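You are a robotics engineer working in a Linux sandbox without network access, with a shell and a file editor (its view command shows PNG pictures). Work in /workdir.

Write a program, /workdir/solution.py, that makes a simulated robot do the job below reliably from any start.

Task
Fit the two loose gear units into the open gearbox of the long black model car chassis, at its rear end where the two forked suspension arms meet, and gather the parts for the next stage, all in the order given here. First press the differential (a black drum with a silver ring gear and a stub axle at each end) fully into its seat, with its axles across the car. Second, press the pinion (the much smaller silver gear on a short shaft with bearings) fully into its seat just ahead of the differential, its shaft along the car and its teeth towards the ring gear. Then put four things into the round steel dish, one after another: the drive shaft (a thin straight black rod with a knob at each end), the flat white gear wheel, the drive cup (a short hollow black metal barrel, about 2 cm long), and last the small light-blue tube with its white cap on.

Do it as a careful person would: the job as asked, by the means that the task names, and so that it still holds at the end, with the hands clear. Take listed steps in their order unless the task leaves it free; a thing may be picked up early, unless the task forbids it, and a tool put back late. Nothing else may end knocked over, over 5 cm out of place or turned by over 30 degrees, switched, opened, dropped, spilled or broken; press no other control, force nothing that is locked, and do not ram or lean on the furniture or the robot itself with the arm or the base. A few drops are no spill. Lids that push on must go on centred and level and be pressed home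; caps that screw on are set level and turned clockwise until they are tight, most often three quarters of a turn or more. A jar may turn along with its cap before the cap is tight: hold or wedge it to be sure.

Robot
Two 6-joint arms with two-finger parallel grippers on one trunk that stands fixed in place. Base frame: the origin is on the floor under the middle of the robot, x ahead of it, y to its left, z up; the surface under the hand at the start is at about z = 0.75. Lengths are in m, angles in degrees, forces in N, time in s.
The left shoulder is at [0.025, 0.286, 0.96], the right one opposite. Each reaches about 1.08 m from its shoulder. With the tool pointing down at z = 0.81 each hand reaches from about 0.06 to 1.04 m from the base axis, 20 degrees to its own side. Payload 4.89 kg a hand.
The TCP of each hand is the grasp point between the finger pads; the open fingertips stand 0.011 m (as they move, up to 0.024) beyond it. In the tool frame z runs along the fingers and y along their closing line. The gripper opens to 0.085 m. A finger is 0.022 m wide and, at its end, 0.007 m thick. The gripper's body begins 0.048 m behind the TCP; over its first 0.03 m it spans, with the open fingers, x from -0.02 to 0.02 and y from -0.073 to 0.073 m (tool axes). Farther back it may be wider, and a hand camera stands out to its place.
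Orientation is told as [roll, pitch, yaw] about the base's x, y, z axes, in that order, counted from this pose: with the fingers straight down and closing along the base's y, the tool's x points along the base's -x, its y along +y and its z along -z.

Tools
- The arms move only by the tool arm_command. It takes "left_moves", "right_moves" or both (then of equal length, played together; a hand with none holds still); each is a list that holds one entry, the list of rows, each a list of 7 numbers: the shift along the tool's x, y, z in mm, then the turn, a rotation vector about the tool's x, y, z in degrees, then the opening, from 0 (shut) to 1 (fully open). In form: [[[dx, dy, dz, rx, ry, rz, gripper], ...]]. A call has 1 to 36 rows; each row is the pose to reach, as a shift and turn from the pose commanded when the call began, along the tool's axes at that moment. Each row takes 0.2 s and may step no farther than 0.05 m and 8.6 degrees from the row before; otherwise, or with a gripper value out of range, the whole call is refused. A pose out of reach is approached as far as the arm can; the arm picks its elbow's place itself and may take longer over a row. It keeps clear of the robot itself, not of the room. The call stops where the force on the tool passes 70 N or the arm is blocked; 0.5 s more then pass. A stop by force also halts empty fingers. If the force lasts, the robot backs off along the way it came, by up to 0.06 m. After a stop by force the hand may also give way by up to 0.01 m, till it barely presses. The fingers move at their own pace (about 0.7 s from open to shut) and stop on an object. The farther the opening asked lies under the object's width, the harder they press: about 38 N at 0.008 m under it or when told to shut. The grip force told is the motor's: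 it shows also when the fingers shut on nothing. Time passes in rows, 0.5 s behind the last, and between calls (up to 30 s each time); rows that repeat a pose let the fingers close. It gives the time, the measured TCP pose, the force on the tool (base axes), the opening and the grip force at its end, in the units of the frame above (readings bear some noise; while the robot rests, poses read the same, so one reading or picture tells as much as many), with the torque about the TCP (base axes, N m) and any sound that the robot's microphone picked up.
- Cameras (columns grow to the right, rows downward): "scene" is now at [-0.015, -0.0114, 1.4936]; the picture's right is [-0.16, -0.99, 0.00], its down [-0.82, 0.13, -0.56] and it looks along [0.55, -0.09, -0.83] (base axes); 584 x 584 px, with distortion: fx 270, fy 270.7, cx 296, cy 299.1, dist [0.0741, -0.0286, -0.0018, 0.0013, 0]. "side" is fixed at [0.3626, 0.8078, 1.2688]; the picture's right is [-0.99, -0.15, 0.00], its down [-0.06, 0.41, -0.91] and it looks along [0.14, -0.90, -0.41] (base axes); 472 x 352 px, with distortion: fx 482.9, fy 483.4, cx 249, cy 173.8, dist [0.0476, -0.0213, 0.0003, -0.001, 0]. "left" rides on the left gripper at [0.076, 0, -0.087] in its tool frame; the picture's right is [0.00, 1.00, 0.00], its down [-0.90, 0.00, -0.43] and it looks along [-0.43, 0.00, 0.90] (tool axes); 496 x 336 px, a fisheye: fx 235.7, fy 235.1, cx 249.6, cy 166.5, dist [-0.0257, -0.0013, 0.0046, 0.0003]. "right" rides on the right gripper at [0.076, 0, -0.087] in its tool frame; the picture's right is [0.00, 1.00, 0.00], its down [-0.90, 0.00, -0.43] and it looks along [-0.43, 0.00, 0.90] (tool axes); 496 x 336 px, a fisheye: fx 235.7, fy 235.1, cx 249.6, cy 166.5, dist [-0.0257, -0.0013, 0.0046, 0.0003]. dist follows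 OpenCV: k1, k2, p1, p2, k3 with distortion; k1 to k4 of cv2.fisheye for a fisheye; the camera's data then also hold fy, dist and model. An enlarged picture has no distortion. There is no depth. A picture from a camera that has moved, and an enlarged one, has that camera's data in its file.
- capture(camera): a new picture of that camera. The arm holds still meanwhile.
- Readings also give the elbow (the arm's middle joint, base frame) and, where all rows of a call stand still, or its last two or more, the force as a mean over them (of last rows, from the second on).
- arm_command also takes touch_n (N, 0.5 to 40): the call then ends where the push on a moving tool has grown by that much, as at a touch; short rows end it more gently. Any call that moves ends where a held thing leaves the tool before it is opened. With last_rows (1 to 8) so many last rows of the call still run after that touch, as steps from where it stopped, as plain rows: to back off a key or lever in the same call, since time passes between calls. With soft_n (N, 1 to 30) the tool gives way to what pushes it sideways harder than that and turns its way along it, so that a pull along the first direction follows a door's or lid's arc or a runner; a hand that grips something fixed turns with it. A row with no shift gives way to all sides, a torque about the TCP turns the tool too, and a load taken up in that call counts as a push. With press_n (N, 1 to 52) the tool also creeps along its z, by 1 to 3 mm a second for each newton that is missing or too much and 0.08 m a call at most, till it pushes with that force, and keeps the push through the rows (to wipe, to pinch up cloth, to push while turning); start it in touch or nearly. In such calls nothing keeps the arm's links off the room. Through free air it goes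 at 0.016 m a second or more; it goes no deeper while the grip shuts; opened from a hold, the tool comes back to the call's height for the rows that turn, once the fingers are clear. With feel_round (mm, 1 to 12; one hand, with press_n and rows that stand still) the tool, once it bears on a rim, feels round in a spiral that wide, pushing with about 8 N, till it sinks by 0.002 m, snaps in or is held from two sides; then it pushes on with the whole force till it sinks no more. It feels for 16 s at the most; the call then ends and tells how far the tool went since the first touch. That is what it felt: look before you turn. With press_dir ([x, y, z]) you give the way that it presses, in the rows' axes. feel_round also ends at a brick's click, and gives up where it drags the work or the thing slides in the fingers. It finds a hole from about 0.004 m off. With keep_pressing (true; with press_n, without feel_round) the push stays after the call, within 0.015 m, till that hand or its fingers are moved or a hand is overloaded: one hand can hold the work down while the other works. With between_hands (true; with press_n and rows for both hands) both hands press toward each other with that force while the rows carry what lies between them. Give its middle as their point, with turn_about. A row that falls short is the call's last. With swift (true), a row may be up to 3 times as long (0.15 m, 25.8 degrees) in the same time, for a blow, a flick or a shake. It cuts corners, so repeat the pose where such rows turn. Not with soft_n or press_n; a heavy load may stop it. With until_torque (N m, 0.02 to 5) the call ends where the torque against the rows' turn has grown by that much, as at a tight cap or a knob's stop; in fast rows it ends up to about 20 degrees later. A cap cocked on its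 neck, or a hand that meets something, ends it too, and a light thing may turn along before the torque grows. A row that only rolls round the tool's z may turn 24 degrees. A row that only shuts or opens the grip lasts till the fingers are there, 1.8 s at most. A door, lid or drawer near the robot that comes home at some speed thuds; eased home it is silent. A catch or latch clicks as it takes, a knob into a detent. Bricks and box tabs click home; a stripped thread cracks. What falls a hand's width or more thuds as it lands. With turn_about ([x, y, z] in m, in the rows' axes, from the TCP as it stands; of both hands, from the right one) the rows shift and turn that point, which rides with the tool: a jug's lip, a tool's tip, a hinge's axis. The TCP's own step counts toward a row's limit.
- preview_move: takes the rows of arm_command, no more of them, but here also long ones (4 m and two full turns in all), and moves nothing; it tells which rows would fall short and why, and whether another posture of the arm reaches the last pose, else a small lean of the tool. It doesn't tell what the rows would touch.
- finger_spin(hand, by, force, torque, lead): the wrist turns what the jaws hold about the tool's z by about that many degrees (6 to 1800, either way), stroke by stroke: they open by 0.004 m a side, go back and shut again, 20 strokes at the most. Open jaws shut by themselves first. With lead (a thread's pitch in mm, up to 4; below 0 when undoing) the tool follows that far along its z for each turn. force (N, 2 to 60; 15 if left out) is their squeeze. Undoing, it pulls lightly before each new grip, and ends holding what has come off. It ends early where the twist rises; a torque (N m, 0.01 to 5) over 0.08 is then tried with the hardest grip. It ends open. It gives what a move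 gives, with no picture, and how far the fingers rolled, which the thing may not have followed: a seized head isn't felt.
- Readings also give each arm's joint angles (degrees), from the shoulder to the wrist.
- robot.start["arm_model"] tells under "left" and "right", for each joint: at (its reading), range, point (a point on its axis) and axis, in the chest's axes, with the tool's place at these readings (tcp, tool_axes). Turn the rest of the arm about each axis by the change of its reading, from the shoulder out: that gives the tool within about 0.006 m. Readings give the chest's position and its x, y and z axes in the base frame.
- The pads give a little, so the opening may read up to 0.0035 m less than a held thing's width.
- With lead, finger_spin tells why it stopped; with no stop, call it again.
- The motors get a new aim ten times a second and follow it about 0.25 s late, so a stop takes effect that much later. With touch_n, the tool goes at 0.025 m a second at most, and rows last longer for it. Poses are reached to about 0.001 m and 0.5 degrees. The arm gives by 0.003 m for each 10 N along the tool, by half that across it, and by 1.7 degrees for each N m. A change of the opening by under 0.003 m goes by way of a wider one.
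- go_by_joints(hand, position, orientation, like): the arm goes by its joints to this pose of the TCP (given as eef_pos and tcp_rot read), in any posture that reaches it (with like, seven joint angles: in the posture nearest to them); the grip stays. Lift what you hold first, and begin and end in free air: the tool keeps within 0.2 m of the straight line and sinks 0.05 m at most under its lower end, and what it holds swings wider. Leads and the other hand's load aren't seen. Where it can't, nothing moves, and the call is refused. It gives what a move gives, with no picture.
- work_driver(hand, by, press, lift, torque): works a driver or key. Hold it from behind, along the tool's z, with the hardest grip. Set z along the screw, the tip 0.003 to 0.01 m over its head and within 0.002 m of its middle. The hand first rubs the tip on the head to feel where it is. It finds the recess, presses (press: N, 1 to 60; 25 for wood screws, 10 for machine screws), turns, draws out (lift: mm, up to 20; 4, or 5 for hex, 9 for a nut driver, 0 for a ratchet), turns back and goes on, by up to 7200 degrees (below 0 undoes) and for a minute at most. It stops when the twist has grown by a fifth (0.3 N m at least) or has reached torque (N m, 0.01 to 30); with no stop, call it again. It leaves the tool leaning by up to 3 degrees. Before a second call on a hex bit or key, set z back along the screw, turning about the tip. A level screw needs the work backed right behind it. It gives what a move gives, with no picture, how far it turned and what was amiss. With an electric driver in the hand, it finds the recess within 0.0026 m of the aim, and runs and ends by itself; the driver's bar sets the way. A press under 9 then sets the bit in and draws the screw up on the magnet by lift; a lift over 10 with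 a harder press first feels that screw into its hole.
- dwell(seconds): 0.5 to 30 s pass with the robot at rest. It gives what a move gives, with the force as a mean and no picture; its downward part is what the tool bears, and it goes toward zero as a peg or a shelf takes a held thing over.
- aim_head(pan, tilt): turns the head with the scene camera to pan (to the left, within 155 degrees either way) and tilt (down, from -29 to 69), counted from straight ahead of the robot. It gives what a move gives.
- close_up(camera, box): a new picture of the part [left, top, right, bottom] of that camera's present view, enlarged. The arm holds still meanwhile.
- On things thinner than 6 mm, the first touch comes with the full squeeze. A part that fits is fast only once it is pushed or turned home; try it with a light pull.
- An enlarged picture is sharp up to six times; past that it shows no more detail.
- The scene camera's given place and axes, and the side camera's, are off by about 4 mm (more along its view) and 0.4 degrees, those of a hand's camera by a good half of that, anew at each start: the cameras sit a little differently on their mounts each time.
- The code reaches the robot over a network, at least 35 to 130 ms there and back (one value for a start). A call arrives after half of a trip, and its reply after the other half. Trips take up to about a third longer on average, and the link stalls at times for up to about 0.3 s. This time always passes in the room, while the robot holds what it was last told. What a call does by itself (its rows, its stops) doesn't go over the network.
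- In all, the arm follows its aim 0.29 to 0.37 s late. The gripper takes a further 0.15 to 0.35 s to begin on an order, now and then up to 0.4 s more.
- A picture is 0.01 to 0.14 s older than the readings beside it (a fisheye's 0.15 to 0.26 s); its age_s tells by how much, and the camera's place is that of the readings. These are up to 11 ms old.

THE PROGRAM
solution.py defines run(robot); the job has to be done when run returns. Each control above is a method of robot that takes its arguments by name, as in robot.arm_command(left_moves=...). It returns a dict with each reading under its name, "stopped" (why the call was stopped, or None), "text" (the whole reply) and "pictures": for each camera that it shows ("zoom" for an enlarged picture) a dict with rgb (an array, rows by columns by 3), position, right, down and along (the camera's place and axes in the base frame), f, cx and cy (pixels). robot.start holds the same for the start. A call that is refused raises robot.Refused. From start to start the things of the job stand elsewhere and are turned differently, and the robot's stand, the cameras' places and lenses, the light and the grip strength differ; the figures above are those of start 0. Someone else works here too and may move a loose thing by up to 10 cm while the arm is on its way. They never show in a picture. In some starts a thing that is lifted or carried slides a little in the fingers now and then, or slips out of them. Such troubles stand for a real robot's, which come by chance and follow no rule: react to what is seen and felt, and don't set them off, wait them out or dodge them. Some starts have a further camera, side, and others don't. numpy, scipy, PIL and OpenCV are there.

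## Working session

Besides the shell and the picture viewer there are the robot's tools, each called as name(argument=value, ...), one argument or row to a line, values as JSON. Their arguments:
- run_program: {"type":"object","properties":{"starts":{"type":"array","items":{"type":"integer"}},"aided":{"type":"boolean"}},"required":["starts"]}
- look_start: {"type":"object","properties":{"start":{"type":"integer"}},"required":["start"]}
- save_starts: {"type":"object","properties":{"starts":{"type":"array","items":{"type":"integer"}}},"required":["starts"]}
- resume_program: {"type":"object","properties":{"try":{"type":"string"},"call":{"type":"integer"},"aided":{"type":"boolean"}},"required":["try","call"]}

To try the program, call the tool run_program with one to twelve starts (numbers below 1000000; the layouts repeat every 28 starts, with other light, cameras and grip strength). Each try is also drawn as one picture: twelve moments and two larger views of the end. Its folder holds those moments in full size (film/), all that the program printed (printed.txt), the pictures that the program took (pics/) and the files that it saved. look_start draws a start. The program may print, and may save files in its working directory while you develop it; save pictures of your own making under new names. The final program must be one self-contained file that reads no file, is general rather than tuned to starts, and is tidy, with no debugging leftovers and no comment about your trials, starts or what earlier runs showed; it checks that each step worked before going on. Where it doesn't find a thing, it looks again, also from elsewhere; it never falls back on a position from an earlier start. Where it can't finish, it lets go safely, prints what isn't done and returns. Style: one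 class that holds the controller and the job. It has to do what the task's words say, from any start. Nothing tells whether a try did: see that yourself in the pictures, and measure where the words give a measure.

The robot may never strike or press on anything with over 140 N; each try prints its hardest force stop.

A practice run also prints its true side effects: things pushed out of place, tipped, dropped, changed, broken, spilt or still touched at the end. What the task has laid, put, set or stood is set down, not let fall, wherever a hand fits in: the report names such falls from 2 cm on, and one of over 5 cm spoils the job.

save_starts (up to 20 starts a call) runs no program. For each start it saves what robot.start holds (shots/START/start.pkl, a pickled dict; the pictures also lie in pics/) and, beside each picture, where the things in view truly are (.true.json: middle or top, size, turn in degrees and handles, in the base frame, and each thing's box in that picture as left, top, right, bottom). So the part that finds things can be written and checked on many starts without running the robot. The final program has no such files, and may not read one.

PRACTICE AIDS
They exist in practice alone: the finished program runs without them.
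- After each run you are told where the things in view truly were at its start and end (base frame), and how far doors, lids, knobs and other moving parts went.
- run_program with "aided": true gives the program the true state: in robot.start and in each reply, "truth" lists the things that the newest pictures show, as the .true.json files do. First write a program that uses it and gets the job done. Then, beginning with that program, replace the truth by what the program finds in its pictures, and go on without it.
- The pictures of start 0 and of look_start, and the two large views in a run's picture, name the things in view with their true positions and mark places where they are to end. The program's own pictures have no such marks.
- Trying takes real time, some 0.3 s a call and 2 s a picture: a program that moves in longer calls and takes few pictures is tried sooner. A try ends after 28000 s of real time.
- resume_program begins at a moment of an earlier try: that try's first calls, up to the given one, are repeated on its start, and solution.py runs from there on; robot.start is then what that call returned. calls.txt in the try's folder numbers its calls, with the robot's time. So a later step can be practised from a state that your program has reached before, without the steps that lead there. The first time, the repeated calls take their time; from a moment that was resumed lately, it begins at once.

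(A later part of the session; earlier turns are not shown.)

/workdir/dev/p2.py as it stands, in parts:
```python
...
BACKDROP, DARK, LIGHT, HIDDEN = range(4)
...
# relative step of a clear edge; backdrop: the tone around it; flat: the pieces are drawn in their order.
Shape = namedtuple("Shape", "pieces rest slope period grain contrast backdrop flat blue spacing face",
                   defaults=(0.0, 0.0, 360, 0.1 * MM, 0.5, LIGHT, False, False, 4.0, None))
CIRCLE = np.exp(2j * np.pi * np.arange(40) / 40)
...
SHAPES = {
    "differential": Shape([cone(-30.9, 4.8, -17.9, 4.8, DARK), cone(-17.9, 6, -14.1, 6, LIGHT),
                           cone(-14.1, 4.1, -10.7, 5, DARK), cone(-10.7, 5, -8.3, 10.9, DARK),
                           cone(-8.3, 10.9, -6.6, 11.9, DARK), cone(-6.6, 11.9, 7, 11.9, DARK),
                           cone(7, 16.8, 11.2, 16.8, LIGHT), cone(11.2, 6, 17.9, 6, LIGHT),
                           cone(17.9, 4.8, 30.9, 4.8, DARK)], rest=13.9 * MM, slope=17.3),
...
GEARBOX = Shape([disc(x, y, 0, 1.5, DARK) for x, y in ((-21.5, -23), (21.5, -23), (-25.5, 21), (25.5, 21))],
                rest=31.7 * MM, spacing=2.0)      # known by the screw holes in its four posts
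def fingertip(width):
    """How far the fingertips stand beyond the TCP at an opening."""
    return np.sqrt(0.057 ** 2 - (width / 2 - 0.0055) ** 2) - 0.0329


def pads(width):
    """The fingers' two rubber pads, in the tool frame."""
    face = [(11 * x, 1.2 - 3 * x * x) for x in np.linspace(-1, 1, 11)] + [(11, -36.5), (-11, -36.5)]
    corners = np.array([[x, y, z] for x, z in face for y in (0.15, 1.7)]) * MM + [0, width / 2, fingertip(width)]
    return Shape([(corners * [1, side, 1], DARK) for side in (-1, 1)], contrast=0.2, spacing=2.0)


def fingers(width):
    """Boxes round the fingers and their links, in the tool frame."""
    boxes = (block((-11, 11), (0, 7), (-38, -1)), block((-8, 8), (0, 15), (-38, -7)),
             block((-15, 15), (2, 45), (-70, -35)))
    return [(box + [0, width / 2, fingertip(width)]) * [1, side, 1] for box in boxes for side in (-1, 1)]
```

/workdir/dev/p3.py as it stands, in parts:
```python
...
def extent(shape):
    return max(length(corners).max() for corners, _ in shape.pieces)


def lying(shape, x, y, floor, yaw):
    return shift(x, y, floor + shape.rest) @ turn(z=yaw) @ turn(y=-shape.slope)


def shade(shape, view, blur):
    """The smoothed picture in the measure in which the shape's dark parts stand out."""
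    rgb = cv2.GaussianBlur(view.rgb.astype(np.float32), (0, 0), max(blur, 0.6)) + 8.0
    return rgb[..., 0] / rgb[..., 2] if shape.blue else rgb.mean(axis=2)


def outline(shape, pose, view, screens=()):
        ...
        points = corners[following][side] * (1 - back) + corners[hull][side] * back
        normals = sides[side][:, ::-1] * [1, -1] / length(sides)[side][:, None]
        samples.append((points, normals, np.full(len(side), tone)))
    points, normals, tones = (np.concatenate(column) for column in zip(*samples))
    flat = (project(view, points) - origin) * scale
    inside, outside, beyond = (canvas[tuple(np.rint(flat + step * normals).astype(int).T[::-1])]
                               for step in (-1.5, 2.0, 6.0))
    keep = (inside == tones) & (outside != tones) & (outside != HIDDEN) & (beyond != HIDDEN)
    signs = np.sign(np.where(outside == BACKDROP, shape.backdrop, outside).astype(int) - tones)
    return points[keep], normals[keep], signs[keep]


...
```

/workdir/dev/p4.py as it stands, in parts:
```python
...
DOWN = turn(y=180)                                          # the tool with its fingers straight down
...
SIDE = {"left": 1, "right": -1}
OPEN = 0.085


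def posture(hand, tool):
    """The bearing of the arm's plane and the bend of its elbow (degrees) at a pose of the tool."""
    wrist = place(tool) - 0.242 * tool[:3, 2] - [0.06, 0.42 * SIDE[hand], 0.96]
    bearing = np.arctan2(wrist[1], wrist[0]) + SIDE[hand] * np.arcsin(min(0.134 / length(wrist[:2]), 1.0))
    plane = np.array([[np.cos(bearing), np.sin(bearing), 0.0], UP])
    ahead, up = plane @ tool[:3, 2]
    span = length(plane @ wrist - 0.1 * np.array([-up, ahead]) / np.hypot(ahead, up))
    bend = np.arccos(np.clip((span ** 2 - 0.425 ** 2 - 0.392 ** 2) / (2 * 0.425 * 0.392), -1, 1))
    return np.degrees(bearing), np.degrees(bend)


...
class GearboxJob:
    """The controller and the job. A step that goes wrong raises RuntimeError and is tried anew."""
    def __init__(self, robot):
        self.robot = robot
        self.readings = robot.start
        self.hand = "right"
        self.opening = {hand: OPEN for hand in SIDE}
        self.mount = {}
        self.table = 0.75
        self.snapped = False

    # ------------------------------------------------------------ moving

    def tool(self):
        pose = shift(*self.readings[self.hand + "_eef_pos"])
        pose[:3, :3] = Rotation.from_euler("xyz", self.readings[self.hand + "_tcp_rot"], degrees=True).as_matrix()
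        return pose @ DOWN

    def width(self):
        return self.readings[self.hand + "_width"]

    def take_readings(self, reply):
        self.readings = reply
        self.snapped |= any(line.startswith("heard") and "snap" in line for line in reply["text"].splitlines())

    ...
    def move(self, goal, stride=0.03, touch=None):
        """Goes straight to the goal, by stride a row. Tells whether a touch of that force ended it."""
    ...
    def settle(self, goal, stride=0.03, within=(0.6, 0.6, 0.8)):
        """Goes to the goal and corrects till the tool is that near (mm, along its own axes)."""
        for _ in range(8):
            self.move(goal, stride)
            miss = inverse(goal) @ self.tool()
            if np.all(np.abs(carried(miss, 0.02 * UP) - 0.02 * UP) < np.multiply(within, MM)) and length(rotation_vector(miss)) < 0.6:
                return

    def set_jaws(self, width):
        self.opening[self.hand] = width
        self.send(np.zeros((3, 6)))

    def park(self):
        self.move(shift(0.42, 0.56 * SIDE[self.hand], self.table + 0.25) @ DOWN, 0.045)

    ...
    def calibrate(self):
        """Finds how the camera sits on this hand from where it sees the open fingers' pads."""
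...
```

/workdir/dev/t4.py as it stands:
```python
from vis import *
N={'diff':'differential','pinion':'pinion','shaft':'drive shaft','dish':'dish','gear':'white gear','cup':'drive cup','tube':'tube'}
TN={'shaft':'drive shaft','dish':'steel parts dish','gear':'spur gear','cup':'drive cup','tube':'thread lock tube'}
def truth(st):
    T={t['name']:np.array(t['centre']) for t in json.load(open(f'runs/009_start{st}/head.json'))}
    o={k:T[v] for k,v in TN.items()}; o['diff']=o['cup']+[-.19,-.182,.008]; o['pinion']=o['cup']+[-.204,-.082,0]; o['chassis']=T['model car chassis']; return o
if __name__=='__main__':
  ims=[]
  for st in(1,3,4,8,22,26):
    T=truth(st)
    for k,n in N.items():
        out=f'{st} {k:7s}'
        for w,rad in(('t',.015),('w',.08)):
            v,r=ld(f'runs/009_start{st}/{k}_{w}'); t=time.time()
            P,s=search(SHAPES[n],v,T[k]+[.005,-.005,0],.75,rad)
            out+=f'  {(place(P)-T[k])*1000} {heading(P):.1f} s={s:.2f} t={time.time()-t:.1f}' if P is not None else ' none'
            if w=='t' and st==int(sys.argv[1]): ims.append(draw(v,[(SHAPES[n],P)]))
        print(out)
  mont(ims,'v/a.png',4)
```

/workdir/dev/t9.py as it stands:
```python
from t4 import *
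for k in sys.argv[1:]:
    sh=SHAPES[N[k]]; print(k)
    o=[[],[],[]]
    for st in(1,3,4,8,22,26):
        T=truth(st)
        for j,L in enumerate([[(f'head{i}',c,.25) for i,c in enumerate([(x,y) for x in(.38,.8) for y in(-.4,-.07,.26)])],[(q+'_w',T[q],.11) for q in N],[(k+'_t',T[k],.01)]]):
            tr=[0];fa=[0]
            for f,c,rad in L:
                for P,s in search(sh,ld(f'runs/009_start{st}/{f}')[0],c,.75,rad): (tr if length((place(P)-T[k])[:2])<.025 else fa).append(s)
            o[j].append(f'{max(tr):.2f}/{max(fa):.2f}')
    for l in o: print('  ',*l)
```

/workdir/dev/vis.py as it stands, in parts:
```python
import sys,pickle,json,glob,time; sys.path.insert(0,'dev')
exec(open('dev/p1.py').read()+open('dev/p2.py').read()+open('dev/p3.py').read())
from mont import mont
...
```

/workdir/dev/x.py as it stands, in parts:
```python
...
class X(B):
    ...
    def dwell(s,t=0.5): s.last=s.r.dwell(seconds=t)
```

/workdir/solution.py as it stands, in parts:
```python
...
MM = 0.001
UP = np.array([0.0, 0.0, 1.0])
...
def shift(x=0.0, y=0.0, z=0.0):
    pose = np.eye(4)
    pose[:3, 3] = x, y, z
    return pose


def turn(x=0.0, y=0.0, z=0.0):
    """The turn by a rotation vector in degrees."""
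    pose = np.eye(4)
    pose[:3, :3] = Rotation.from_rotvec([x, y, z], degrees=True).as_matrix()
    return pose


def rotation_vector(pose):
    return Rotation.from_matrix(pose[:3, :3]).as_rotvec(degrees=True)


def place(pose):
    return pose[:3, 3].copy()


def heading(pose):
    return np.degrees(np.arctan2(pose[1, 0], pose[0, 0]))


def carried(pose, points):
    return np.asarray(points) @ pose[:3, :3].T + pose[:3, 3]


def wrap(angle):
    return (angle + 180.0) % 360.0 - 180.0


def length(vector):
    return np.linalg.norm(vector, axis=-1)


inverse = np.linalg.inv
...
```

View /workdir/v/a.png

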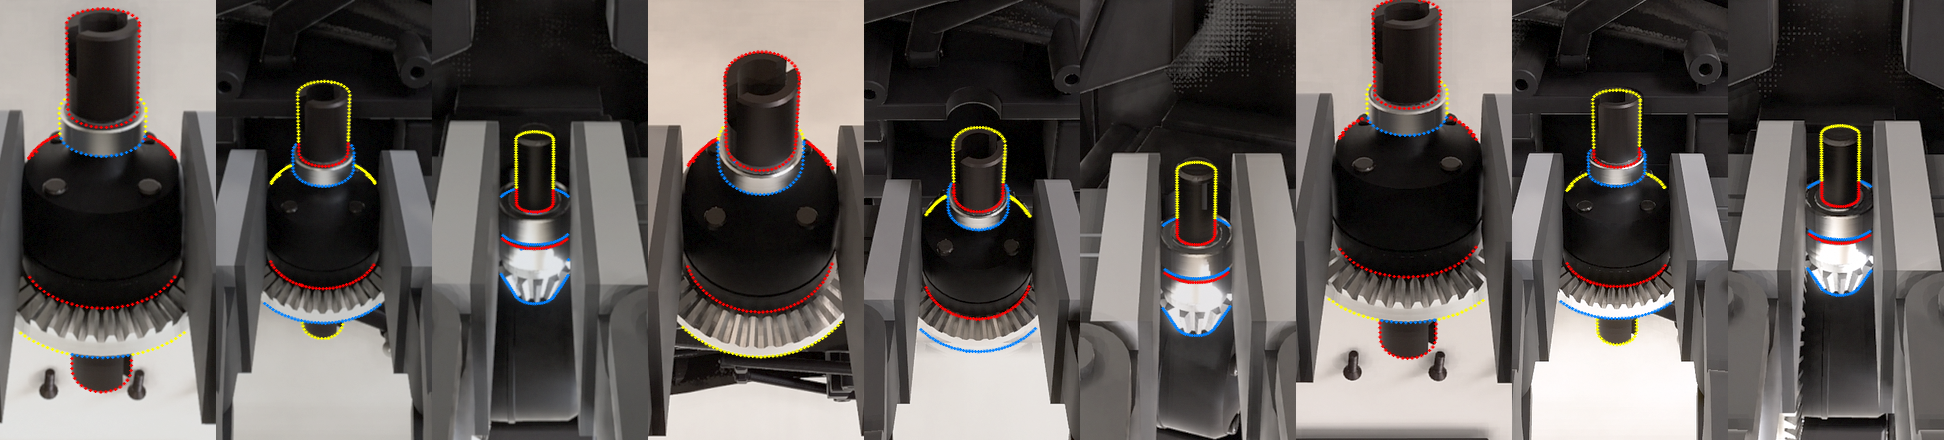

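```bash
cd /workdir; python3 - <<'E'
s=open('dev/p3.py').read()
s=s.replace("""    signs = np.sign(np.where(outside == BACKDROP, shape.backdrop, outside).astype(int) - tones)
""","""    outside = np.where(outside == BACKDROP, shape.backdrop, outside).astype(int)
    signs = np.sign(outside - tones) * (outside != BACKDROP)
""")
s=s.replace("""    rgb = cv2.GaussianBlur(view.rgb.astype(np.float32), (0, 0), max(blur, 0.6)) + 8.0
    return rgb[..., 0] / rgb[..., 2] if shape.blue else rgb.mean(axis=2)
""","""    rgb = view.rgb.astype(np.float32) + 8.0
    image = rgb.mean(axis=2)
    if shape.blue:
        tint = np.log(rgb[..., 2] / rgb[..., 0])
        image = np.interp(tint - np.median(tint), [0.1, 0.4, 0.9, 1.2], [2, 1, 1, 2]).astype(np.float32)
    return cv2.GaussianBlur(image, (0, 0), max(blur, 0.6))
""")
open('dev/p3.py','w').write(s)
s=open('dev/p4.py').read()
s=s.replace('''        self.snapped = False

''','''        self.snapped = False
        self.tiles = {}             # the head camera's enlarged views of the table
        self.where = {}             # the pose in which each thing was last seen
        self.ruled_out = []         # (name, place) where a hand looked in vain
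        self.held = None            # the name of the thing in the hand
        self.grip = None            # its pose in the tool frame
        self.taken_from = None      # the tool's pose as it took it

''',1)
s=s.replace('''OPEN = 0.085
''','''OPEN = 0.085

# Where the fingertips take a thing (along its axis, below its origin), how wide it is there, and the
# openings before and during the hold.
Hold = namedtuple("Hold", "along below width before during")
HOLDS = {name: Hold(*np.multiply(sizes, MM)) for name, sizes in {
    "differential": (-7, 3, 24, 44, 0), "pinion": (-6, 3, 11.5, 28, 0), "drive shaft": (0, 2.2, 3.3, 20, 0),
    "white gear": (0, 4.2, 24, 42, 0), "drive cup": (0, 4.5, 12, 28, 0), "tube": (7, 2.8, 17, 30, 10)}.items()}
SEATS = {"differential": shift(-0.6 * MM), "pinion": shift(-0.8 * MM, -26 * MM) @ turn(z=90)}
DISH_SPOTS = {"drive shaft": shift(y=-9 * MM), "white gear": shift(y=22 * MM) @ turn(z=90),
              "drive cup": shift(y=-23 * MM) @ turn(z=90), "tube": shift(y=3.5 * MM)}
DISH_FLOOR = 4 * MM
''')
open('dev/p4.py','w').write(s)
E
cat > dev/p5.py <<'E'

    def screens(self):
        """What the fingers and the thing between them hide from the hand's camera."""
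        boxes = fingers(self.width())
        if self.held:
            boxes += [carried(self.grip, corners) for corners, _ in SHAPES[self.held].pieces]
        return [carried(self.tool(), box) for box in boxes]

    def spot(self, name):
        """Where the head camera sees the thing, roughly."""
        if not self.tiles:
            self.rise()
            self.park()
            self.robot.aim_head(pan=-5, tilt=50)
            self.take_readings(self.robot.dwell(seconds=0.5))
            head = inverse(self.close_up("scene", UP, 0.5).pose)
            for centre in [(x, y) for y in (-0.07, -0.4, 0.26) for x in (0.38, 0.8)]:
                self.tiles[centre] = self.close_up("scene", carried(head, [*centre, self.table]), 0.23)
        best, most = None, 0.3
        for centre, view in self.tiles.items():
            for pose, score in search(SHAPES[name], view, centre, self.table, 0.26):
                score -= sum(0.2 for other, at in self.ruled_out if other == name and length(at - place(pose)) < 0.03)
                if score > most:
                    best, most = pose, score
            if most > 0.92:
                break
        if best is None:
            raise RuntimeError("the %s is not in sight" % name)
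        return best

    def find(self, name):
        """Brings the open hand over a loose thing and gives its pose."""
        shape, guess = SHAPES[name], self.where.pop(name)
        self.hover(place(guess))
        view = self.look(place(guess), 0.13)
        pose, score = search(shape, view, place(guess), self.floor(guess), 0.11, screens=self.screens())[0]
        if score < shape.proof:
            self.ruled_out.append((name, place(guess)))
            raise RuntimeError("the %s is not where it was expected" % name)
        self.where[name] = pose
        return pose

    def recall(self, name):
        if name not in self.where:
            self.where[name] = self.spot(name)
        return self.where[name]

    def in_dish(self, pose):
        return "dish" in self.where and length((place(pose) - place(self.where["dish"]))[:2]) < 0.04

    def floor(self, pose):
        return self.table + DISH_FLOOR * self.in_dish(pose)

    def find_gearbox(self):
        """Measures the gearbox's pose, and with it the table's height, with the open hand over it."""
        guess = self.recall("chassis") @ shift(z=GEARBOX.rest)
        del self.where["chassis"]
        self.choose_hand(guess)
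        self.hover(place(guess), heading(guess))
        view, screens = self.look(place(guess), 0.06), self.screens()
        yaws = heading(guess) + np.arange(-6, 7, 2)
        pose = search(GEARBOX, view, place(guess), self.table, 0.035, yaws, screens, free=False)[0][0]
        self.move(self.within_reach(pose @ shift(z=0.05) @ DOWN))
        pose, seen = fit(GEARBOX, pose, [self.look(place(pose), 0.038)], (3, 3, 3, 0, 0, 3), self.screens())
        if seen < 0.8:
            raise RuntimeError("the gearbox is not where it was expected")
        self.where["chassis"] = pose @ shift(z=-GEARBOX.rest)
        self.table = self.where["chassis"][2, 3]

    def gearbox(self):
        return self.where["chassis"] @ shift(z=GEARBOX.rest)

    # ------------------------------------------------------------ handling

    def choose_hand(self, *poses):
        """Changes to the hand that reaches all these places with more ease; the other one parks."""
        def strain(hand):
            return max(abs(length(place(pose)[:2] - [0.06, 0.42 * SIDE[hand]]) - 0.52) for pose in poses)

        hand = min(SIDE, key=strain)
        if hand != self.hand:
            self.rise()
            self.park()
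            self.hand = hand

    def within_reach(self, tool):
        """The pose, leaned outward about the fingertips as far as the arm's length demands."""
        tips = carried(tool, 0.024 * UP)
        bearing = np.radians(posture(self.hand, tool)[0])
        for lean in range(0, 46):
            leaned = shift(*tips) @ turn(lean * np.sin(bearing), -lean * np.cos(bearing)) @ shift(*-tips) @ tool
            if posture(self.hand, leaned)[1] > 20:
                break
        return leaned

    def rise(self):
        """Draws the empty hand back along its fingers, above the things on the table, and opens it."""
        lack = self.table + 0.09 - self.tool()[2, 3]
        if lack > 0.005:
            self.move(self.within_reach(self.tool() @ shift(z=lack / self.tool()[2, 2])), 0.015)
        self.opening[self.hand] = OPEN

    def hover(self, point, yaw=0.0):
        self.rise()
        self.move(self.within_reach(shift(point[0], point[1], self.table + 0.11) @ turn(z=yaw) @ DOWN))

    def handy(self, shape, pose):
        """Of the poses in which the thing looks the same, the one that turns the wrist least."""
        off = wrap(posture(self.hand, pose @ DOWN)[0] - heading(pose))
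        return pose @ turn(z=shape.period * np.round(off / shape.period))

    def pick(self, name, lean=0.0):
        """Takes a thing from where it lies, with the tool leaning by so much along its axis."""
        shape, hold, pose = SHAPES[name], HOLDS[name], self.handy(SHAPES[name], self.where[name])
        grasp = shift(hold.along, 0, -hold.below) @ turn(y=-lean) @ DOWN @ shift(z=-fingertip(hold.width))
        self.opening[self.hand] = hold.before
        self.move(self.within_reach(pose @ grasp) @ shift(z=-0.04))
        view = self.look(place(pose), extent(shape) + 0.012)
        pose, seen = fit(shape, pose, [view], (5, 5, 0.3, 0, 0, 5 * (shape.period > 1)), self.screens())
        if seen < shape.proof:
            raise RuntimeError("the %s has moved" % name)
        goal = self.within_reach(pose @ grasp)
        self.settle(goal @ shift(z=-0.014), 0.01, (1, 1, 2))
        if self.move(goal, 0.002, touch=3):
            if self.tool()[2, 3] - goal[2, 3] > 3 * MM:
                raise RuntimeError("something is in the way of the fingers at the %s" % name)
            goal[2, 3] = self.tool()[2, 3] + 0.7 * MM
        self.settle(goal, within=(0.7, 0.7, 0.5))
        self.set_jaws(hold.during)
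        if not hold.width - 3.5 * MM < self.width() < hold.width + 4 * MM:
            self.set_jaws(hold.before)
            raise RuntimeError("the fingers missed the %s" % name)
        grip = inverse(self.tool()) @ pose
        self.grip = shift(grip[0, 3], 0, grip[2, 3]) @ turn(y=np.degrees(np.arctan2(-grip[2, 0], grip[0, 0])))
        self.held, self.taken_from = name, self.tool()
        self.move(self.within_reach(shift(z=0.033) @ goal), 0.008)

    def let_go(self, margin=4 * MM):
        """Opens the fingers a little and draws them back along themselves."""
        self.where[self.held] = self.tool() @ self.grip
        self.set_jaws(max(self.width(), HOLDS[self.held].width) + margin)
        self.held = None
        self.move(self.within_reach(self.tool() @ shift(z=-0.03)), 0.006)

    def set_down(self, goal):
        """Lowers the held thing from above the tool's goal till it touches, and lets it go."""
        self.move(shift(z=-4 * MM) @ goal, 0.0015, touch=2)
        if self.tool()[2, 3] - goal[2, 3] > 0.015:
            raise RuntimeError("something is in the way of the %s" % self.held)
        self.let_go()

    def recover(self):
        """Ends with the hand empty and clear; a thing that it still holds goes back where it lay."""
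        self.tiles = {}
        if self.held:
            self.take_readings(self.robot.dwell(seconds=1.5))
            if self.width() < HOLDS[self.held].during + 0.8 * MM:
                self.where[self.held] = self.tool() @ self.grip
                self.held = None
            else:
                height = max(self.tool()[2, 3], self.table + 0.075)
                for pose in (self.tool(), self.taken_from):
                    self.move(self.within_reach(shift(z=height - pose[2, 3]) @ pose), 0.015)
                self.move(shift(z=0.012) @ self.taken_from, 0.01)
                self.set_down(self.taken_from)
        self.rise()

    # ------------------------------------------------------------ the gear units

    def seat(self, name):
        self.recall(name)
        self.find_gearbox()
        lean = self.lean_at(self.gearbox() @ SEATS[name] @ shift(HOLDS[name].along, 0, 0.022))
        self.find(name)
        self.pick(name, lean if name == "differential" else 0.0)
        self.insert(name, SEATS[name] @ turn(x=0.0 if name == "differential" else -lean))
        self.press(name)
        if not self.snapped:
            raise RuntimeError("the %s didn't snap in" % name)

    def lean_at(self, tips):
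        """The least lean across the car with which the fingertips reach this place."""
        for lean in sorted(range(-30, 31), key=abs):
            tool = shift(*place(tips)) @ turn(z=heading(self.gearbox())) @ turn(y=-lean) @ DOWN @ shift(z=-0.024)
            if posture(self.hand, tool)[1] > 16:
                return lean
        raise RuntimeError("the gearbox is out of reach")

    def insert(self, name, seat):
        """Carries the held unit over its seat, checks both, lowers it in and lets it go."""
        def tool_at(height):
            return shift(z=height) @ self.gearbox() @ seat @ inverse(self.grip)

        clear = 0.025 if name == "differential" else 0.02
        over = tool_at(clear)
        self.move(shift(*(place(self.tool()) - place(over))[:2]) @ over, 0.01)
        self.move(over, 0.02)
        view = self.look(place(self.gearbox() @ seat) + 0.01 * UP, 0.042)
        pose, seen = fit(GEARBOX, self.gearbox(), [view], (3, 3, 0.1, 0, 0, 0.5), self.screens())
        if seen < 0.7:
            del self.where["chassis"]
            raise RuntimeError("the chassis has moved")
        self.where["chassis"] = pose @ shift(z=-GEARBOX.rest)
        self.check_grip(view)
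        self.snapped = False
        self.settle(tool_at(clear - 0.007), 0.004, (0.4, 0.5, 1))
        if not self.move(tool_at(0.009), 0.001, touch=2):
            self.settle(tool_at(0.009), within=(0.5, 0.6, 1))
            self.move(tool_at(0), 0.0005, touch=2)
        if self.tool()[2, 3] > tool_at(0.01)[2, 3]:
            raise RuntimeError("the %s doesn't enter the gearbox" % name)
        self.let_go(7 * MM)

    def check_grip(self, view):
        """Measures how the held unit has slid or tipped between the pads."""
        shape = SHAPES[self.held]._replace(backdrop=BACKDROP)
        view = view._replace(pose=self.mount[self.hand])
        slack = (2, 0.3, 2, 0, 8 if self.held == "differential" else 0, 0.5)
        pose, seen = max((fit(shape, self.grip @ turn(y=tip), [view], slack, fingers(self.width()))
                          for tip in (0, slack[4], -slack[4])), key=lambda found: found[1])
        sight = place(pose) - place(view.pose)
        slide = place(pose) - place(self.grip)
        slide -= sight * (slide @ sight) / (sight @ sight)      # one picture tells little about depth
        tip = rotation_vector(inverse(self.grip) @ pose)[1]
        if seen < 0.5 or length(slide) > 2 * MM or abs(tip) > 10:
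            raise RuntimeError("the %s has slid in the fingers" % self.held)
        self.grip = shift(*slide) @ self.grip @ turn(y=tip)

    def press(self, name):
        """Presses on the unit's top with the shut fingers."""
        along, top = (-9 * MM, 12 * MM) if name == "differential" else (-6 * MM, 5.8 * MM)
        tips = self.gearbox() @ SEATS[name] @ shift(along, 0, top)
        goal = (shift(*place(tips)) @ turn(z=heading(self.gearbox())) @ turn(y=-self.lean_at(tips @ shift(z=0.015)))
                @ turn(z=heading(SEATS[name])) @ DOWN @ shift(z=-fingertip(0)))
        self.set_jaws(0)
        self.settle(shift(z=0.009) @ goal, 0.005, (1, 1, 2))
        self.move(shift(z=-0.006) @ goal, 0.0005, touch=9)
        self.move(self.within_reach(self.tool() @ shift(z=-0.02)), 0.005)

    # ------------------------------------------------------------ the dish

    def gather(self, name):
        self.choose_hand(self.recall(name), self.recall("dish"))
        self.find("dish")
        if self.in_dish(self.find(name)):
            return
        self.pick(name)
        shape = SHAPES[name]

        def tool_at(height):
            spot = shift(*place(self.where["dish"])[:2]) @ DISH_SPOTS[name]
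            spot = spot @ turn(z=180 * (abs(wrap(heading(spot) - posture(self.hand, spot @ DOWN)[0])) > 90))
            return lying(shape, *place(spot)[:2], self.table + height, heading(spot)) @ inverse(self.grip)

        self.move(tool_at(0.033), 0.02)
        centre = place(self.where["dish"])
        pose, score = search(SHAPES["dish"], self.look(centre, 0.12), centre, self.table, 0.03,
                             screens=self.screens(), free=False)[0]
        if score < SHAPES["dish"].proof:
            raise RuntimeError("the dish has moved")
        self.where["dish"] = pose
        self.settle(tool_at(0.028), 0.01, (1, 1, 2))
        self.set_down(tool_at(DISH_FLOOR))
        if not self.in_dish(self.find(name)):
            raise RuntimeError("the %s is not in the dish" % name)

    # ------------------------------------------------------------ the job

    def prepare(self):
        for self.hand in SIDE:
            self.calibrate()
            self.park()

    def attempt(self, step, *arguments):
        for _ in range(6):
            try:
                step(*arguments)
                return
            except (RuntimeError, self.robot.Refused) as trouble:
                print("Trying again:", trouble)
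                self.recover()
        raise RuntimeError("too many tries")

    def run(self):
        steps = [(self.seat, name) for name in SEATS] + [(self.gather, name) for name in DISH_SPOTS]
        try:
            self.prepare()
            while steps:
                self.attempt(*steps[0])
                steps.pop(0)
        except (RuntimeError, self.robot.Refused) as trouble:
            print("Not done: %s (%s)" % (", ".join(name for _, name in steps), trouble))
        self.rise()
        self.park()


def run(robot):
    GearboxJob(robot).run()
E
cat > dev/dbg.py <<'E'


# ---- debug layer
import pickle, sys, io, traceback
np.set_printoptions(precision=1,suppress=True,linewidth=200)
def run(robot):
    J=GearboxJob(robot); log=open('log.txt','w'); G=globals(); S={'n':0,'truth':{},'depth':0}; short=[]
    def L(*a): print(f"{J.readings['time']:6.1f}",*a,file=log,flush=True)
    def ps(T): return f"{place(T)*1000} h{heading(T):.1f} p{np.degrees(np.arcsin(T[2,0])):.1f}"
    TN={'differential':'differential','pinion':'pinion in its bearings','drive shaft':'drive shaft','white gear':'spur gear','drive cup':'drive cup','tube':'thread lock tube'}
    cu=robot.close_up
    class Proxy:
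        def __getattr__(s,k): return getattr(robot,k)
        def close_up(s,**k):
            o=cu(**k); S['truth']={t['name']:t for t in o.get('truth') or []}; return o
    J.robot=Proxy()
    lk=J.look
    def look(p,r):
        v=lk(p,r); S['n']+=1; t=S['truth'].get(TN.get(S.get('name')))
        pickle.dump({'view':tuple(v),'tool':J.tool(),'w':J.width(),'hand':J.hand,'mount':J.mount.get(J.hand),'where':dict(J.where),'held':J.held,'grip':J.grip,'truth':S['truth'],'table':J.table},open(f"v{S['n']:02d}.pkl",'wb'))
        L(f"  look v{S['n']:02d}",sys._getframe(1).f_code.co_name,*(['truth',t['centre'],t['yaw'],t['tilt']] if t else []),*(['believed',ps(J.tool()@J.grip)] if J.held else [])); return v
    J.look=look
    f0,s0=G['fit'],G['search']
    def fit(shape,guess,*a,**k):
        o=f0(shape,guess,*a,**k)
        if not S['depth']: L('    fit',ps(o[0]),'d',(place(o[0])-place(guess))*1000,f'{o[1]:.2f}')
        return o
    def search(*a,**k):
        S['depth']+=1; o=s0(*a,**k); S['depth']-=1
        if o[0][1]>.45 or sys._getframe(1).f_code.co_name!='spot': L('    search',ps(o[0][0]),[round(float(x[1]),2) for x in o[:2]])
        return o
    G['fit'],G['search']=fit,search
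    tr=J.take_readings
    def take(o):
        tr(o); h=J.hand
        ex=[l[:130] for l in o['text'].split('\n') if not l.startswith(('left_','right_','chest','head ','time')) and 'joints allow' not in l]
        if ex: L('    !',place(J.tool())*1000,'F',o[h+'_wrist_force'],'w',J.width(),[('touch' if 'as much as' in e else e) for e in ex])
    J.take_readings=take
    def wrapm(k,after=False):
        f=getattr(J,k)
        def g(*a,**kw):
            if k in('seat','gather'): S['name']=a[0]
            if not after: L(k,*[x for x in a if isinstance(x,(str,int,float))],J.hand)
            try: o=f(*a,**kw)
            except Exception as e:
                if k in('seat','gather','recover'): L('EXC',e); short.append(f"{J.readings['time']:.0f}s {S.get('name')}: {str(e)[:70]}")
                raise
            if after: L('    '+k,ps(J.tool()),'w',J.width(),*(['miss',place(inverse(a[0])@J.tool())*1000] if k=='settle' else []))
            return o
        setattr(J,k,g)
    for k in('seat','gather','spot','find','pick','insert','press','recover','set_down','let_go','find_gearbox'):
        if hasattr(J,k): wrapm(k)
    for k in('settle','set_jaws'): wrapm(k,True)
    if 'hook' in G: G['hook'](J,L)
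    J.run()
    open('short.txt','w').write('; '.join(short))
E
sed -i 's/flat blue spacing face"/flat blue spacing face proof"/; s/4.0, None))/4.0, None, 0.65))/' dev/p2.py
cat > dev/mk.sh <<'E'
cd /workdir; cat dev/p[1-5].py "$@" > solution.py; python3 -c "import solution"
E
sh dev/mk.sh dev/dbg.py; python3 dev/t9.py tube
```

```text
tube
   0.82/0.55 0.71/0.53 0.75/0.58 0.83/0.65 0.72/0.64 0.74/0.57
   1.00/0.44 1.00/0.55 1.00/0.44 1.00/0.42 1.00/0.44 1.00/0.47
   0.98/0.00 1.00/0.00 0.99/0.00 0.99/0.00 0.98/0.00 0.98/0.00
```

run_program(
  starts=[0],
  aided=true,
)

```text
start 0: the program ran to its end; ended at 565 s after 336 calls; force stops 0; side effects: none; picture: runs/012_start0/film.png
truly, at the start (base frame, m): model car chassis middle [0.893, -0.221, 0.766], turned -179.0 degrees; drive shaft middle [0.475, -0.185, 0.753], turned -40.0 degrees; steel parts dish middle [0.486, -0.037, 0.76], turned 52.0 degrees; spur gear middle [0.379, -0.231, 0.752], turned 68.0 degrees; drive cup middle [0.804, 0.082, 0.756], turned 47.0 degrees; thread lock tube middle [0.729, 0.188, 0.756], turned 39.0 degrees; model rear wing middle [0.74, -0.45, 0.781], turned -6.0 degrees; gearbox cover middle [0.738, -0.232, 0.761], turned 176.0 degrees; wheel nut middle [0.565, -0.515, 0.78], turned -70.0 degrees; small screwdriver middle [0.635, 0.264, 0.758], turned 7.0 degrees; hub carrier middle [0.568, -0.514, 0.766], turned -70.0 degrees; white cap middle [0.71, 0.211, 0.758], turned 39.0 degrees; pinion shaft middle [0.6, 0.001, 0.756], turned to -0.0 degrees (shut 0.0, open 360.0); pinion in its bearings middle [0.6, 0.0, 0.756], turned 180.0 degrees; wheel nut middle [0.565, -0.56, 0.78], turned -120.0 degrees; 2 mm black hex key middle [0.7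, 0.025, 0.751], turned -102.0 degrees
truly, at the end (base frame, m): model car chassis middle [0.893, -0.221, 0.766], turned -179.0 degrees; drive shaft middle [0.483, -0.05, 0.757], turned 4.0 degrees; steel parts dish middle [0.486, -0.037, 0.76], turned 52.0 degrees; spur gear middle [0.487, -0.015, 0.756], turned 150.0 degrees; drive cup middle [0.486, -0.061, 0.76], turned 0.0 degrees; thread lock tube middle [0.483, -0.037, 0.76], turned -94.0 degrees; wheel nut middle [0.565, -0.56, 0.78], turned -120.0 degrees; wheel nut middle [0.565, -0.515, 0.78], turned -70.0 degrees; instruction sheet middle [0.385, 0.65, 0.75], its own corners [[0.273, 0.713, 0.75], [0.288, 0.565, 0.75], [0.497, 0.587, 0.75], [0.482, 0.734, 0.75]], 100% lying open; hub carrier middle [0.567, -0.562, 0.766], turned -120.0 degrees; parts scale tare button middle [0.579, 0.495, 0.769], slid to -0.0 (shut 0.0, open 0.002); hub carrier middle [0.568, -0.514, 0.766], turned -70.0 degrees; model shock absorber middle [0.566, -0.615, 0.757], turned -90.0 degrees; model shock absorber middle [0.566, -0.65, 0.757], turned -90.0 degrees; shock absorber rod middle [0.592, -0.615, 0.757], slid to -0.0 (shut 0.0, open 0.011); shock absorber rod middle [0.592, -0.65, 0.757], slid to -0.0 (shut 0.0, open 0.011)
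truly, parts that move: pinion shaft turns from 0 (shut) to 360 (open) degrees: -0 at the start, -0.1 to -0 on the way, -0.1 at the end; parts scale tare button slides from 0 (shut) to 2 (open) mm: -0 at the start, -0 to -0 on the way, -0 at the end; tester switch slides from 0 (shut) to 10 (open) mm: 0 at the start, 0 to 0 on the way, 0 at the end; crown gear turns from 0 (shut) to 360 (open) degrees: -0 at the start, -0 to 0.4 on the way, 0.4 at the end; shock absorber rod slides from 0 (shut) to 11 (open) mm: -0 at the start, -0 to -0 on the way, -0 at the end; right suspension arm turns from 0 (shut) to 22 (open) degrees: -0 at the start, -0 to -0 on the way, -0 at the end; left suspension arm turns from 0 (shut) to 22 (open) degrees: -0 at the start, -0 to -0 on the way, -0 at the end; grub screw turns from 0 (shut) to 400 (open) degrees: -0 at the start, -0 to -0 on the way, 0 at the end
Trying again: the chassis has moved
Trying again: the drive cup is not in the dish
Trying again: the tube is not where it was expected
Trying again: the tube is not where it was expected
Trying again: the tube is not where it was expected
Trying again: the tube has moved
Trying again: the tube is not where it was expected
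Trying again: the tube has moved
Not done: tube (too many tries)
```

```bash
cd /workdir; grep -v "set_jaws\|let_go" runs/012_start0/log.txt | sed -n '13,150p' | cut -c1-150
```

```text
  15.8     search [ 610.4 -100.9  763.9] h-0.2 p17.3 [0.95, 0.39]
  15.8 find_gearbox right
  15.8 spot chassis right
  15.8     search [886.3 -36.9 750. ] h1.0 p0.0 [0.53, 0.33]
  26.5   look v03 find_gearbox
  26.5     search [892.6 -34.8 781.6] h0.7 p0.0 [1.0, 0.61]
  29.3   look v04 find_gearbox
  29.3     fit [892.6 -34.8 781.4] h0.7 p0.0 d [-0.1  0.1 -0.2] 1.00
  29.3 find differential right
  35.1   look v05 find truth [0.614, -0.1, 0.764] 180.0 17
  35.1     search [ 614.3 -100.   763.6] h-0.1 p17.3 [0.88, 0.29]
  35.1 pick differential 0 right
  38.4   look v06 pick truth [0.614, -0.1, 0.764] 180.0 17
  38.4     fit [614.2 -99.9 763.6] h-0.0 p17.3 d [-0.1  0.2 -0. ] 0.88
  40.2     settle [597.3 -99.9 793.7] h-180.0 p-17.5 w 0.0441 miss [ 0.2 -0.1  0.9]
  44.0     settle [601.2 -99.2 781.4] h179.9 p-17.1 w 0.0441 miss [ 0.1  0.6 -0.2]
  48.1 insert differential right
  55.2   look v07 insert truth [0.892, -0.035, 0.805] -180.0 2 believed [891.3 -34.9 805.6] h0.4 p-0.1
  55.2     fit [892.7 -35.1 781.5] h0.7 p0.0 d [ 0.1 -0.3  0. ] 1.00
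  55.2     fit [-6.7  0.  20.9] h-180.0 p2.5 d [ 0.2  0.  -0. ] 0.61
  55.2     fit [-6.7  0.  20.9] h180.0 p2.5 d [ 0.2  0.  -0.1] 0.62
  55.2     fit [-6.9  0.  21.2] h-180.0 p2.4 d [0.  0.  0.2] 0.61
  58.3     settle [884.4 -35.6 820.1] h-179.4 p-2.4 w 0.024 miss [-0.  -0.4  0.1]
  62.5     settle [884.  -34.9 811.4] h-179.4 p-2.4 w 0.024 miss [ 0.4  0.3 -0.2]
  66.0     ! [885.1 -35.3 806.2] F [1.2, -0.2, 0.6] w 0.024 ['touch']
  70.1 press differential right
  73.5     settle [883.2 -35.2 826.7] h-179.4 p0.1 w 0.0001 miss [-0.1 -0.  -0.4]
  80.4     ! [882.8 -35.  817.7] F [-0.1, 0.9, 2.4] w 0.0001 ['heard: snap', 'touch']
  82.5 seat pinion right
  82.5 spot pinion right
  82.5     search [596.4  -0.5 755.3] h91.7 p0.0 [0.76, 0.33]
  82.5     search [ 589.1 -617.9  755.3] h165.1 p0.0 [0.54, 0.54]
  82.5 find_gearbox right
  89.2   look v08 find_gearbox
  89.2     search [892.6 -34.9 781.7] h0.7 p0.0 [1.0, 0.54]
  91.8   look v09 find_gearbox
  91.8     fit [892.7 -35.1 781.2] h0.7 p0.0 d [ 0.1 -0.2 -0.4] 1.00
  91.8 find pinion right
  97.4   look v10 find truth [0.6, 0.0, 0.756] 180.0 0
  97.4     search [600.3  -0.2 755. ] h89.4 p0.0 [0.87, 0.63]
  97.4 pick pinion 0.0 right
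 103.0   look v11 pick truth [0.6, 0.0, 0.756] 180.0 0
 103.0     fit [599.9  -0.1 754.9] h89.7 p0.0 d [-0.3  0.1 -0.1] 0.94
 104.9     settle [600.1  -5.3 791. ] h-90.2 p-0.0 w 0.0283 miss [-0.8 -0.2 -1. ]
 108.9     settle [599.6  -6.2 776.1] h-90.3 p-0.0 w 0.0283 miss [ 0.1  0.3 -0.1]
 113.0 insert pinion right
 119.7   look v12 insert truth [0.892, -0.062, 0.801] -179.0 0 believed [891.6 -62.  800. ] h90.6 p0.0
 119.7     fit [892.7 -35.1 781.2] h0.7 p0.0 d [0. 0. 0.] 0.00
 119.7 EXC the chassis has moved
 119.7 recover right
 130.3 set_down right
 132.9     ! [599.1  -5.5 776.3] F [0.0, 0.2, 0.4] w 0.0113 ['touch']
 138.5 seat pinion right
 138.5 find_gearbox right
 138.5 spot chassis right
 144.9     search [886.9 -36.9 749.5] h1.0 p0.0 [0.52, 0.32]
 153.1   look v13 find_gearbox
 153.1     search [892.6 -35.  781.5] h0.7 p0.0 [1.0, 0.65]
 155.7   look v14 find_gearbox
 155.7     fit [892.6 -34.8 781.4] h0.7 p0.0 d [-0.   0.2 -0.1] 1.00
 155.7 find pinion right
 161.4   look v15 find truth [0.599, 0.001, 0.756] -180.0 0
 161.4     search [599.4   0.5 755.3] h90.4 p0.0 [0.91, 0.48]
 161.4 pick pinion 0.0 right
 167.1   look v16 pick truth [0.599, 0.001, 0.756] -180.0 0
 167.1     fit [599.2   0.8 755.2] h89.8 p0.0 d [-0.3  0.3 -0.1] 0.93
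 170.3     settle [600.1  -5.7 789.8] h-90.1 p-0.0 w 0.0285 miss [ 0.5 -1.   0.5]
 175.4     settle [599.2  -5.5 775.9] h-90.1 p-0.0 w 0.0281 miss [ 0.3 -0.1  0.4]
 179.3 insert pinion right
 186.0   look v17 insert truth [0.893, -0.061, 0.803] -179.0 1 believed [892.9 -60.3 802.8] h91.0 p-0.1
 186.0     fit [892.9 -34.8 781.5] h0.7 p0.0 d [0.3 0.  0. ] 1.00
 186.0     fit [-6.1 -0.  20.3] h-179.9 p0.0 d [ 0.2 -0.  -0.6] 0.77
 186.0     fit [-6.1 -0.  20.3] h-179.9 p0.0 d [ 0.2 -0.  -0.6] 0.77
 186.0     fit [-6.1 -0.  20.3] h-179.9 p0.0 d [ 0.2 -0.  -0.6] 0.77
 191.9     settle [892.5 -67.7 815. ] h-89.2 p-0.3 w 0.0113 miss [0.4 0.  0.2]
 196.5     settle [891.9 -67.4 811.3] h-89.2 p-0.3 w 0.0113 miss [ 0.1  0.6 -0.1]
 199.8     ! [892.3 -66.5 806.2] F [0.0, 0.1, 0.3] w 0.0113 ['touch']
 203.9 press pinion right
 208.9     settle [892.3 -67.2 819.9] h-89.2 p-0.4 w 0.0 miss [0.4 0.2 0.2]
 215.4     ! [892.8 -67.8 811.4] F [0.3, -0.6, -0.2] w 0.0 ['heard: snap', 'touch']
 217.3 gather drive shaft right
 217.3 spot drive shaft right
 217.3     search [ 470.6 -186.   752.6] h140.2 p0.0 [1.0, 0.32]
 217.3 spot dish right
 217.3     search [482.  -37.1 770.8] h0.0 p0.0 [0.93, 0.55]
 217.3 find dish right
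 225.1   look v18 find truth [0.475, -0.185, 0.753] -40.0 0
 225.1     search [485.3 -37.2 771.2] h0.0 p0.0 [0.98, 0.39]
 225.1 find drive shaft right
 228.5   look v19 find truth [0.475, -0.185, 0.753] -40.0 0
 228.5     search [ 475.  -184.9  752.7] h140.4 p0.0 [1.0, 0.34]
 228.5 pick drive shaft right
 232.4   look v20 pick truth [0.475, -0.185, 0.753] -40.0 0
 232.4     fit [ 474.9 -185.   752.7] h-39.5 p0.0 d [-0.1 -0.1 -0. ] 1.00
 234.2     settle [ 474.8 -184.9  788. ] h140.5 p-0.1 w 0.0199 miss [0.1 0.  0.4]
 238.0     settle [ 475.4 -184.7  774.1] h140.5 p-0.1 w 0.0199 miss [-0.2  0.6  0.3]
 245.5   look v21 gather truth [0.485, -0.047, 0.786] 0.0 2 believed [484.6 -46.7 785.4] h0.2 p-0.1
 245.5     search [484.6 -37.2 771.2] h0.0 p0.0 [0.95, 0.8]
 246.9     settle [485.1 -46.5 801.8] h-179.8 p-0.0 w 0.0037 miss [-0.3 -0.3  0.3]
 246.9 set_down right
 251.1     ! [484.  -46.4 779.5] F [-0.3, -0.7, 0.5] w 0.0037 ['touch']
 254.5 find drive shaft right
 259.1   look v22 find truth [0.483, -0.046, 0.758] 0.0 1
 259.1     search [483.4 -46.3 756.6] h-0.2 p0.0 [0.97, 0.71]
 259.1 gather white gear right
 259.1 spot white gear right
 259.1     search [ 373.9 -231.9  754.7] h0.0 p0.0 [1.0, 0.37]
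 259.1 find dish right
 262.1   look v23 find truth [0.379, -0.231, 0.752] 68.0 0
 262.1     search [484.9 -37.2 771.2] h0.0 p0.0 [0.99, 0.49]
 262.1 find white gear right
 266.0   look v24 find truth [0.379, -0.231, 0.752] 68.0 0
 266.0     search [ 379.1 -231.   754.6] h0.0 p0.0 [0.99, 0.04]
 266.0 pick white gear right
 269.5   look v25 pick truth [0.379, -0.231, 0.752] 68.0 0
 269.5     fit [ 378.7 -231.1  754.4] h9.0 p0.0 d [-0.4 -0.2 -0.2] 1.00
 272.6     settle [ 379.5 -231.6  787.8] h-170.8 p-0.1 w 0.0423 miss [-0.7 -0.6  0.1]
 279.2     settle [ 378.2 -230.6  773.6] h-170.8 p-0.1 w 0.0423 miss [0.4 0.6 0.3]
 288.0   look v26 gather truth [0.486, -0.015, 0.788] 149.0 0 believed [486.1 -15.2 789.3] h89.8 p0.3
 288.0     search [485.9 -38.  771.1] h0.0 p0.0 [0.94, 0.39]
 289.4     settle [485.9 -16.2 802.4] h-90.2 p0.2 w 0.026 miss [-0.2  0.   0. ]
 289.4 set_down right
 293.7     ! [486.4 -17.  778. ] F [-0.3, -0.7, 0.0] w 0.026 ['touch']
 297.6 find white gear right
 304.7   look v27 find truth [0.486, -0.016, 0.756] 150.0 0
 304.7     search [486.4 -16.2 758.7] h0.0 p0.0 [0.99, 0.48]
 304.7 gather drive cup right
 304.7 spot drive cup right
 304.7     search [801.1  81.  755.7] h136.8 p0.0 [0.99, 0.51]
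 309.5 find dish left
 315.9   look v28 find truth [0.804, 0.082, 0.756] 47.0 90
 315.9     search [486.4 -37.1 770.7] h0.0 p0.0 [0.99, 0.29]
 315.9 find drive cup left
 320.7   look v29 find truth [0.804, 0.082, 0.756] 47.0 90
 320.7     search [804.2  82.  755.5] h137.2 p0.0 [1.0, 0.83]
 320.7 pick drive cup left
 324.8   look v30 pick truth [0.804, 0.082, 0.756] 47.0 90
 324.8     fit [803.7  81.4 755.7] h-42.8 p0.0 d [-0.5 -0.6  0.2] 1.00
```

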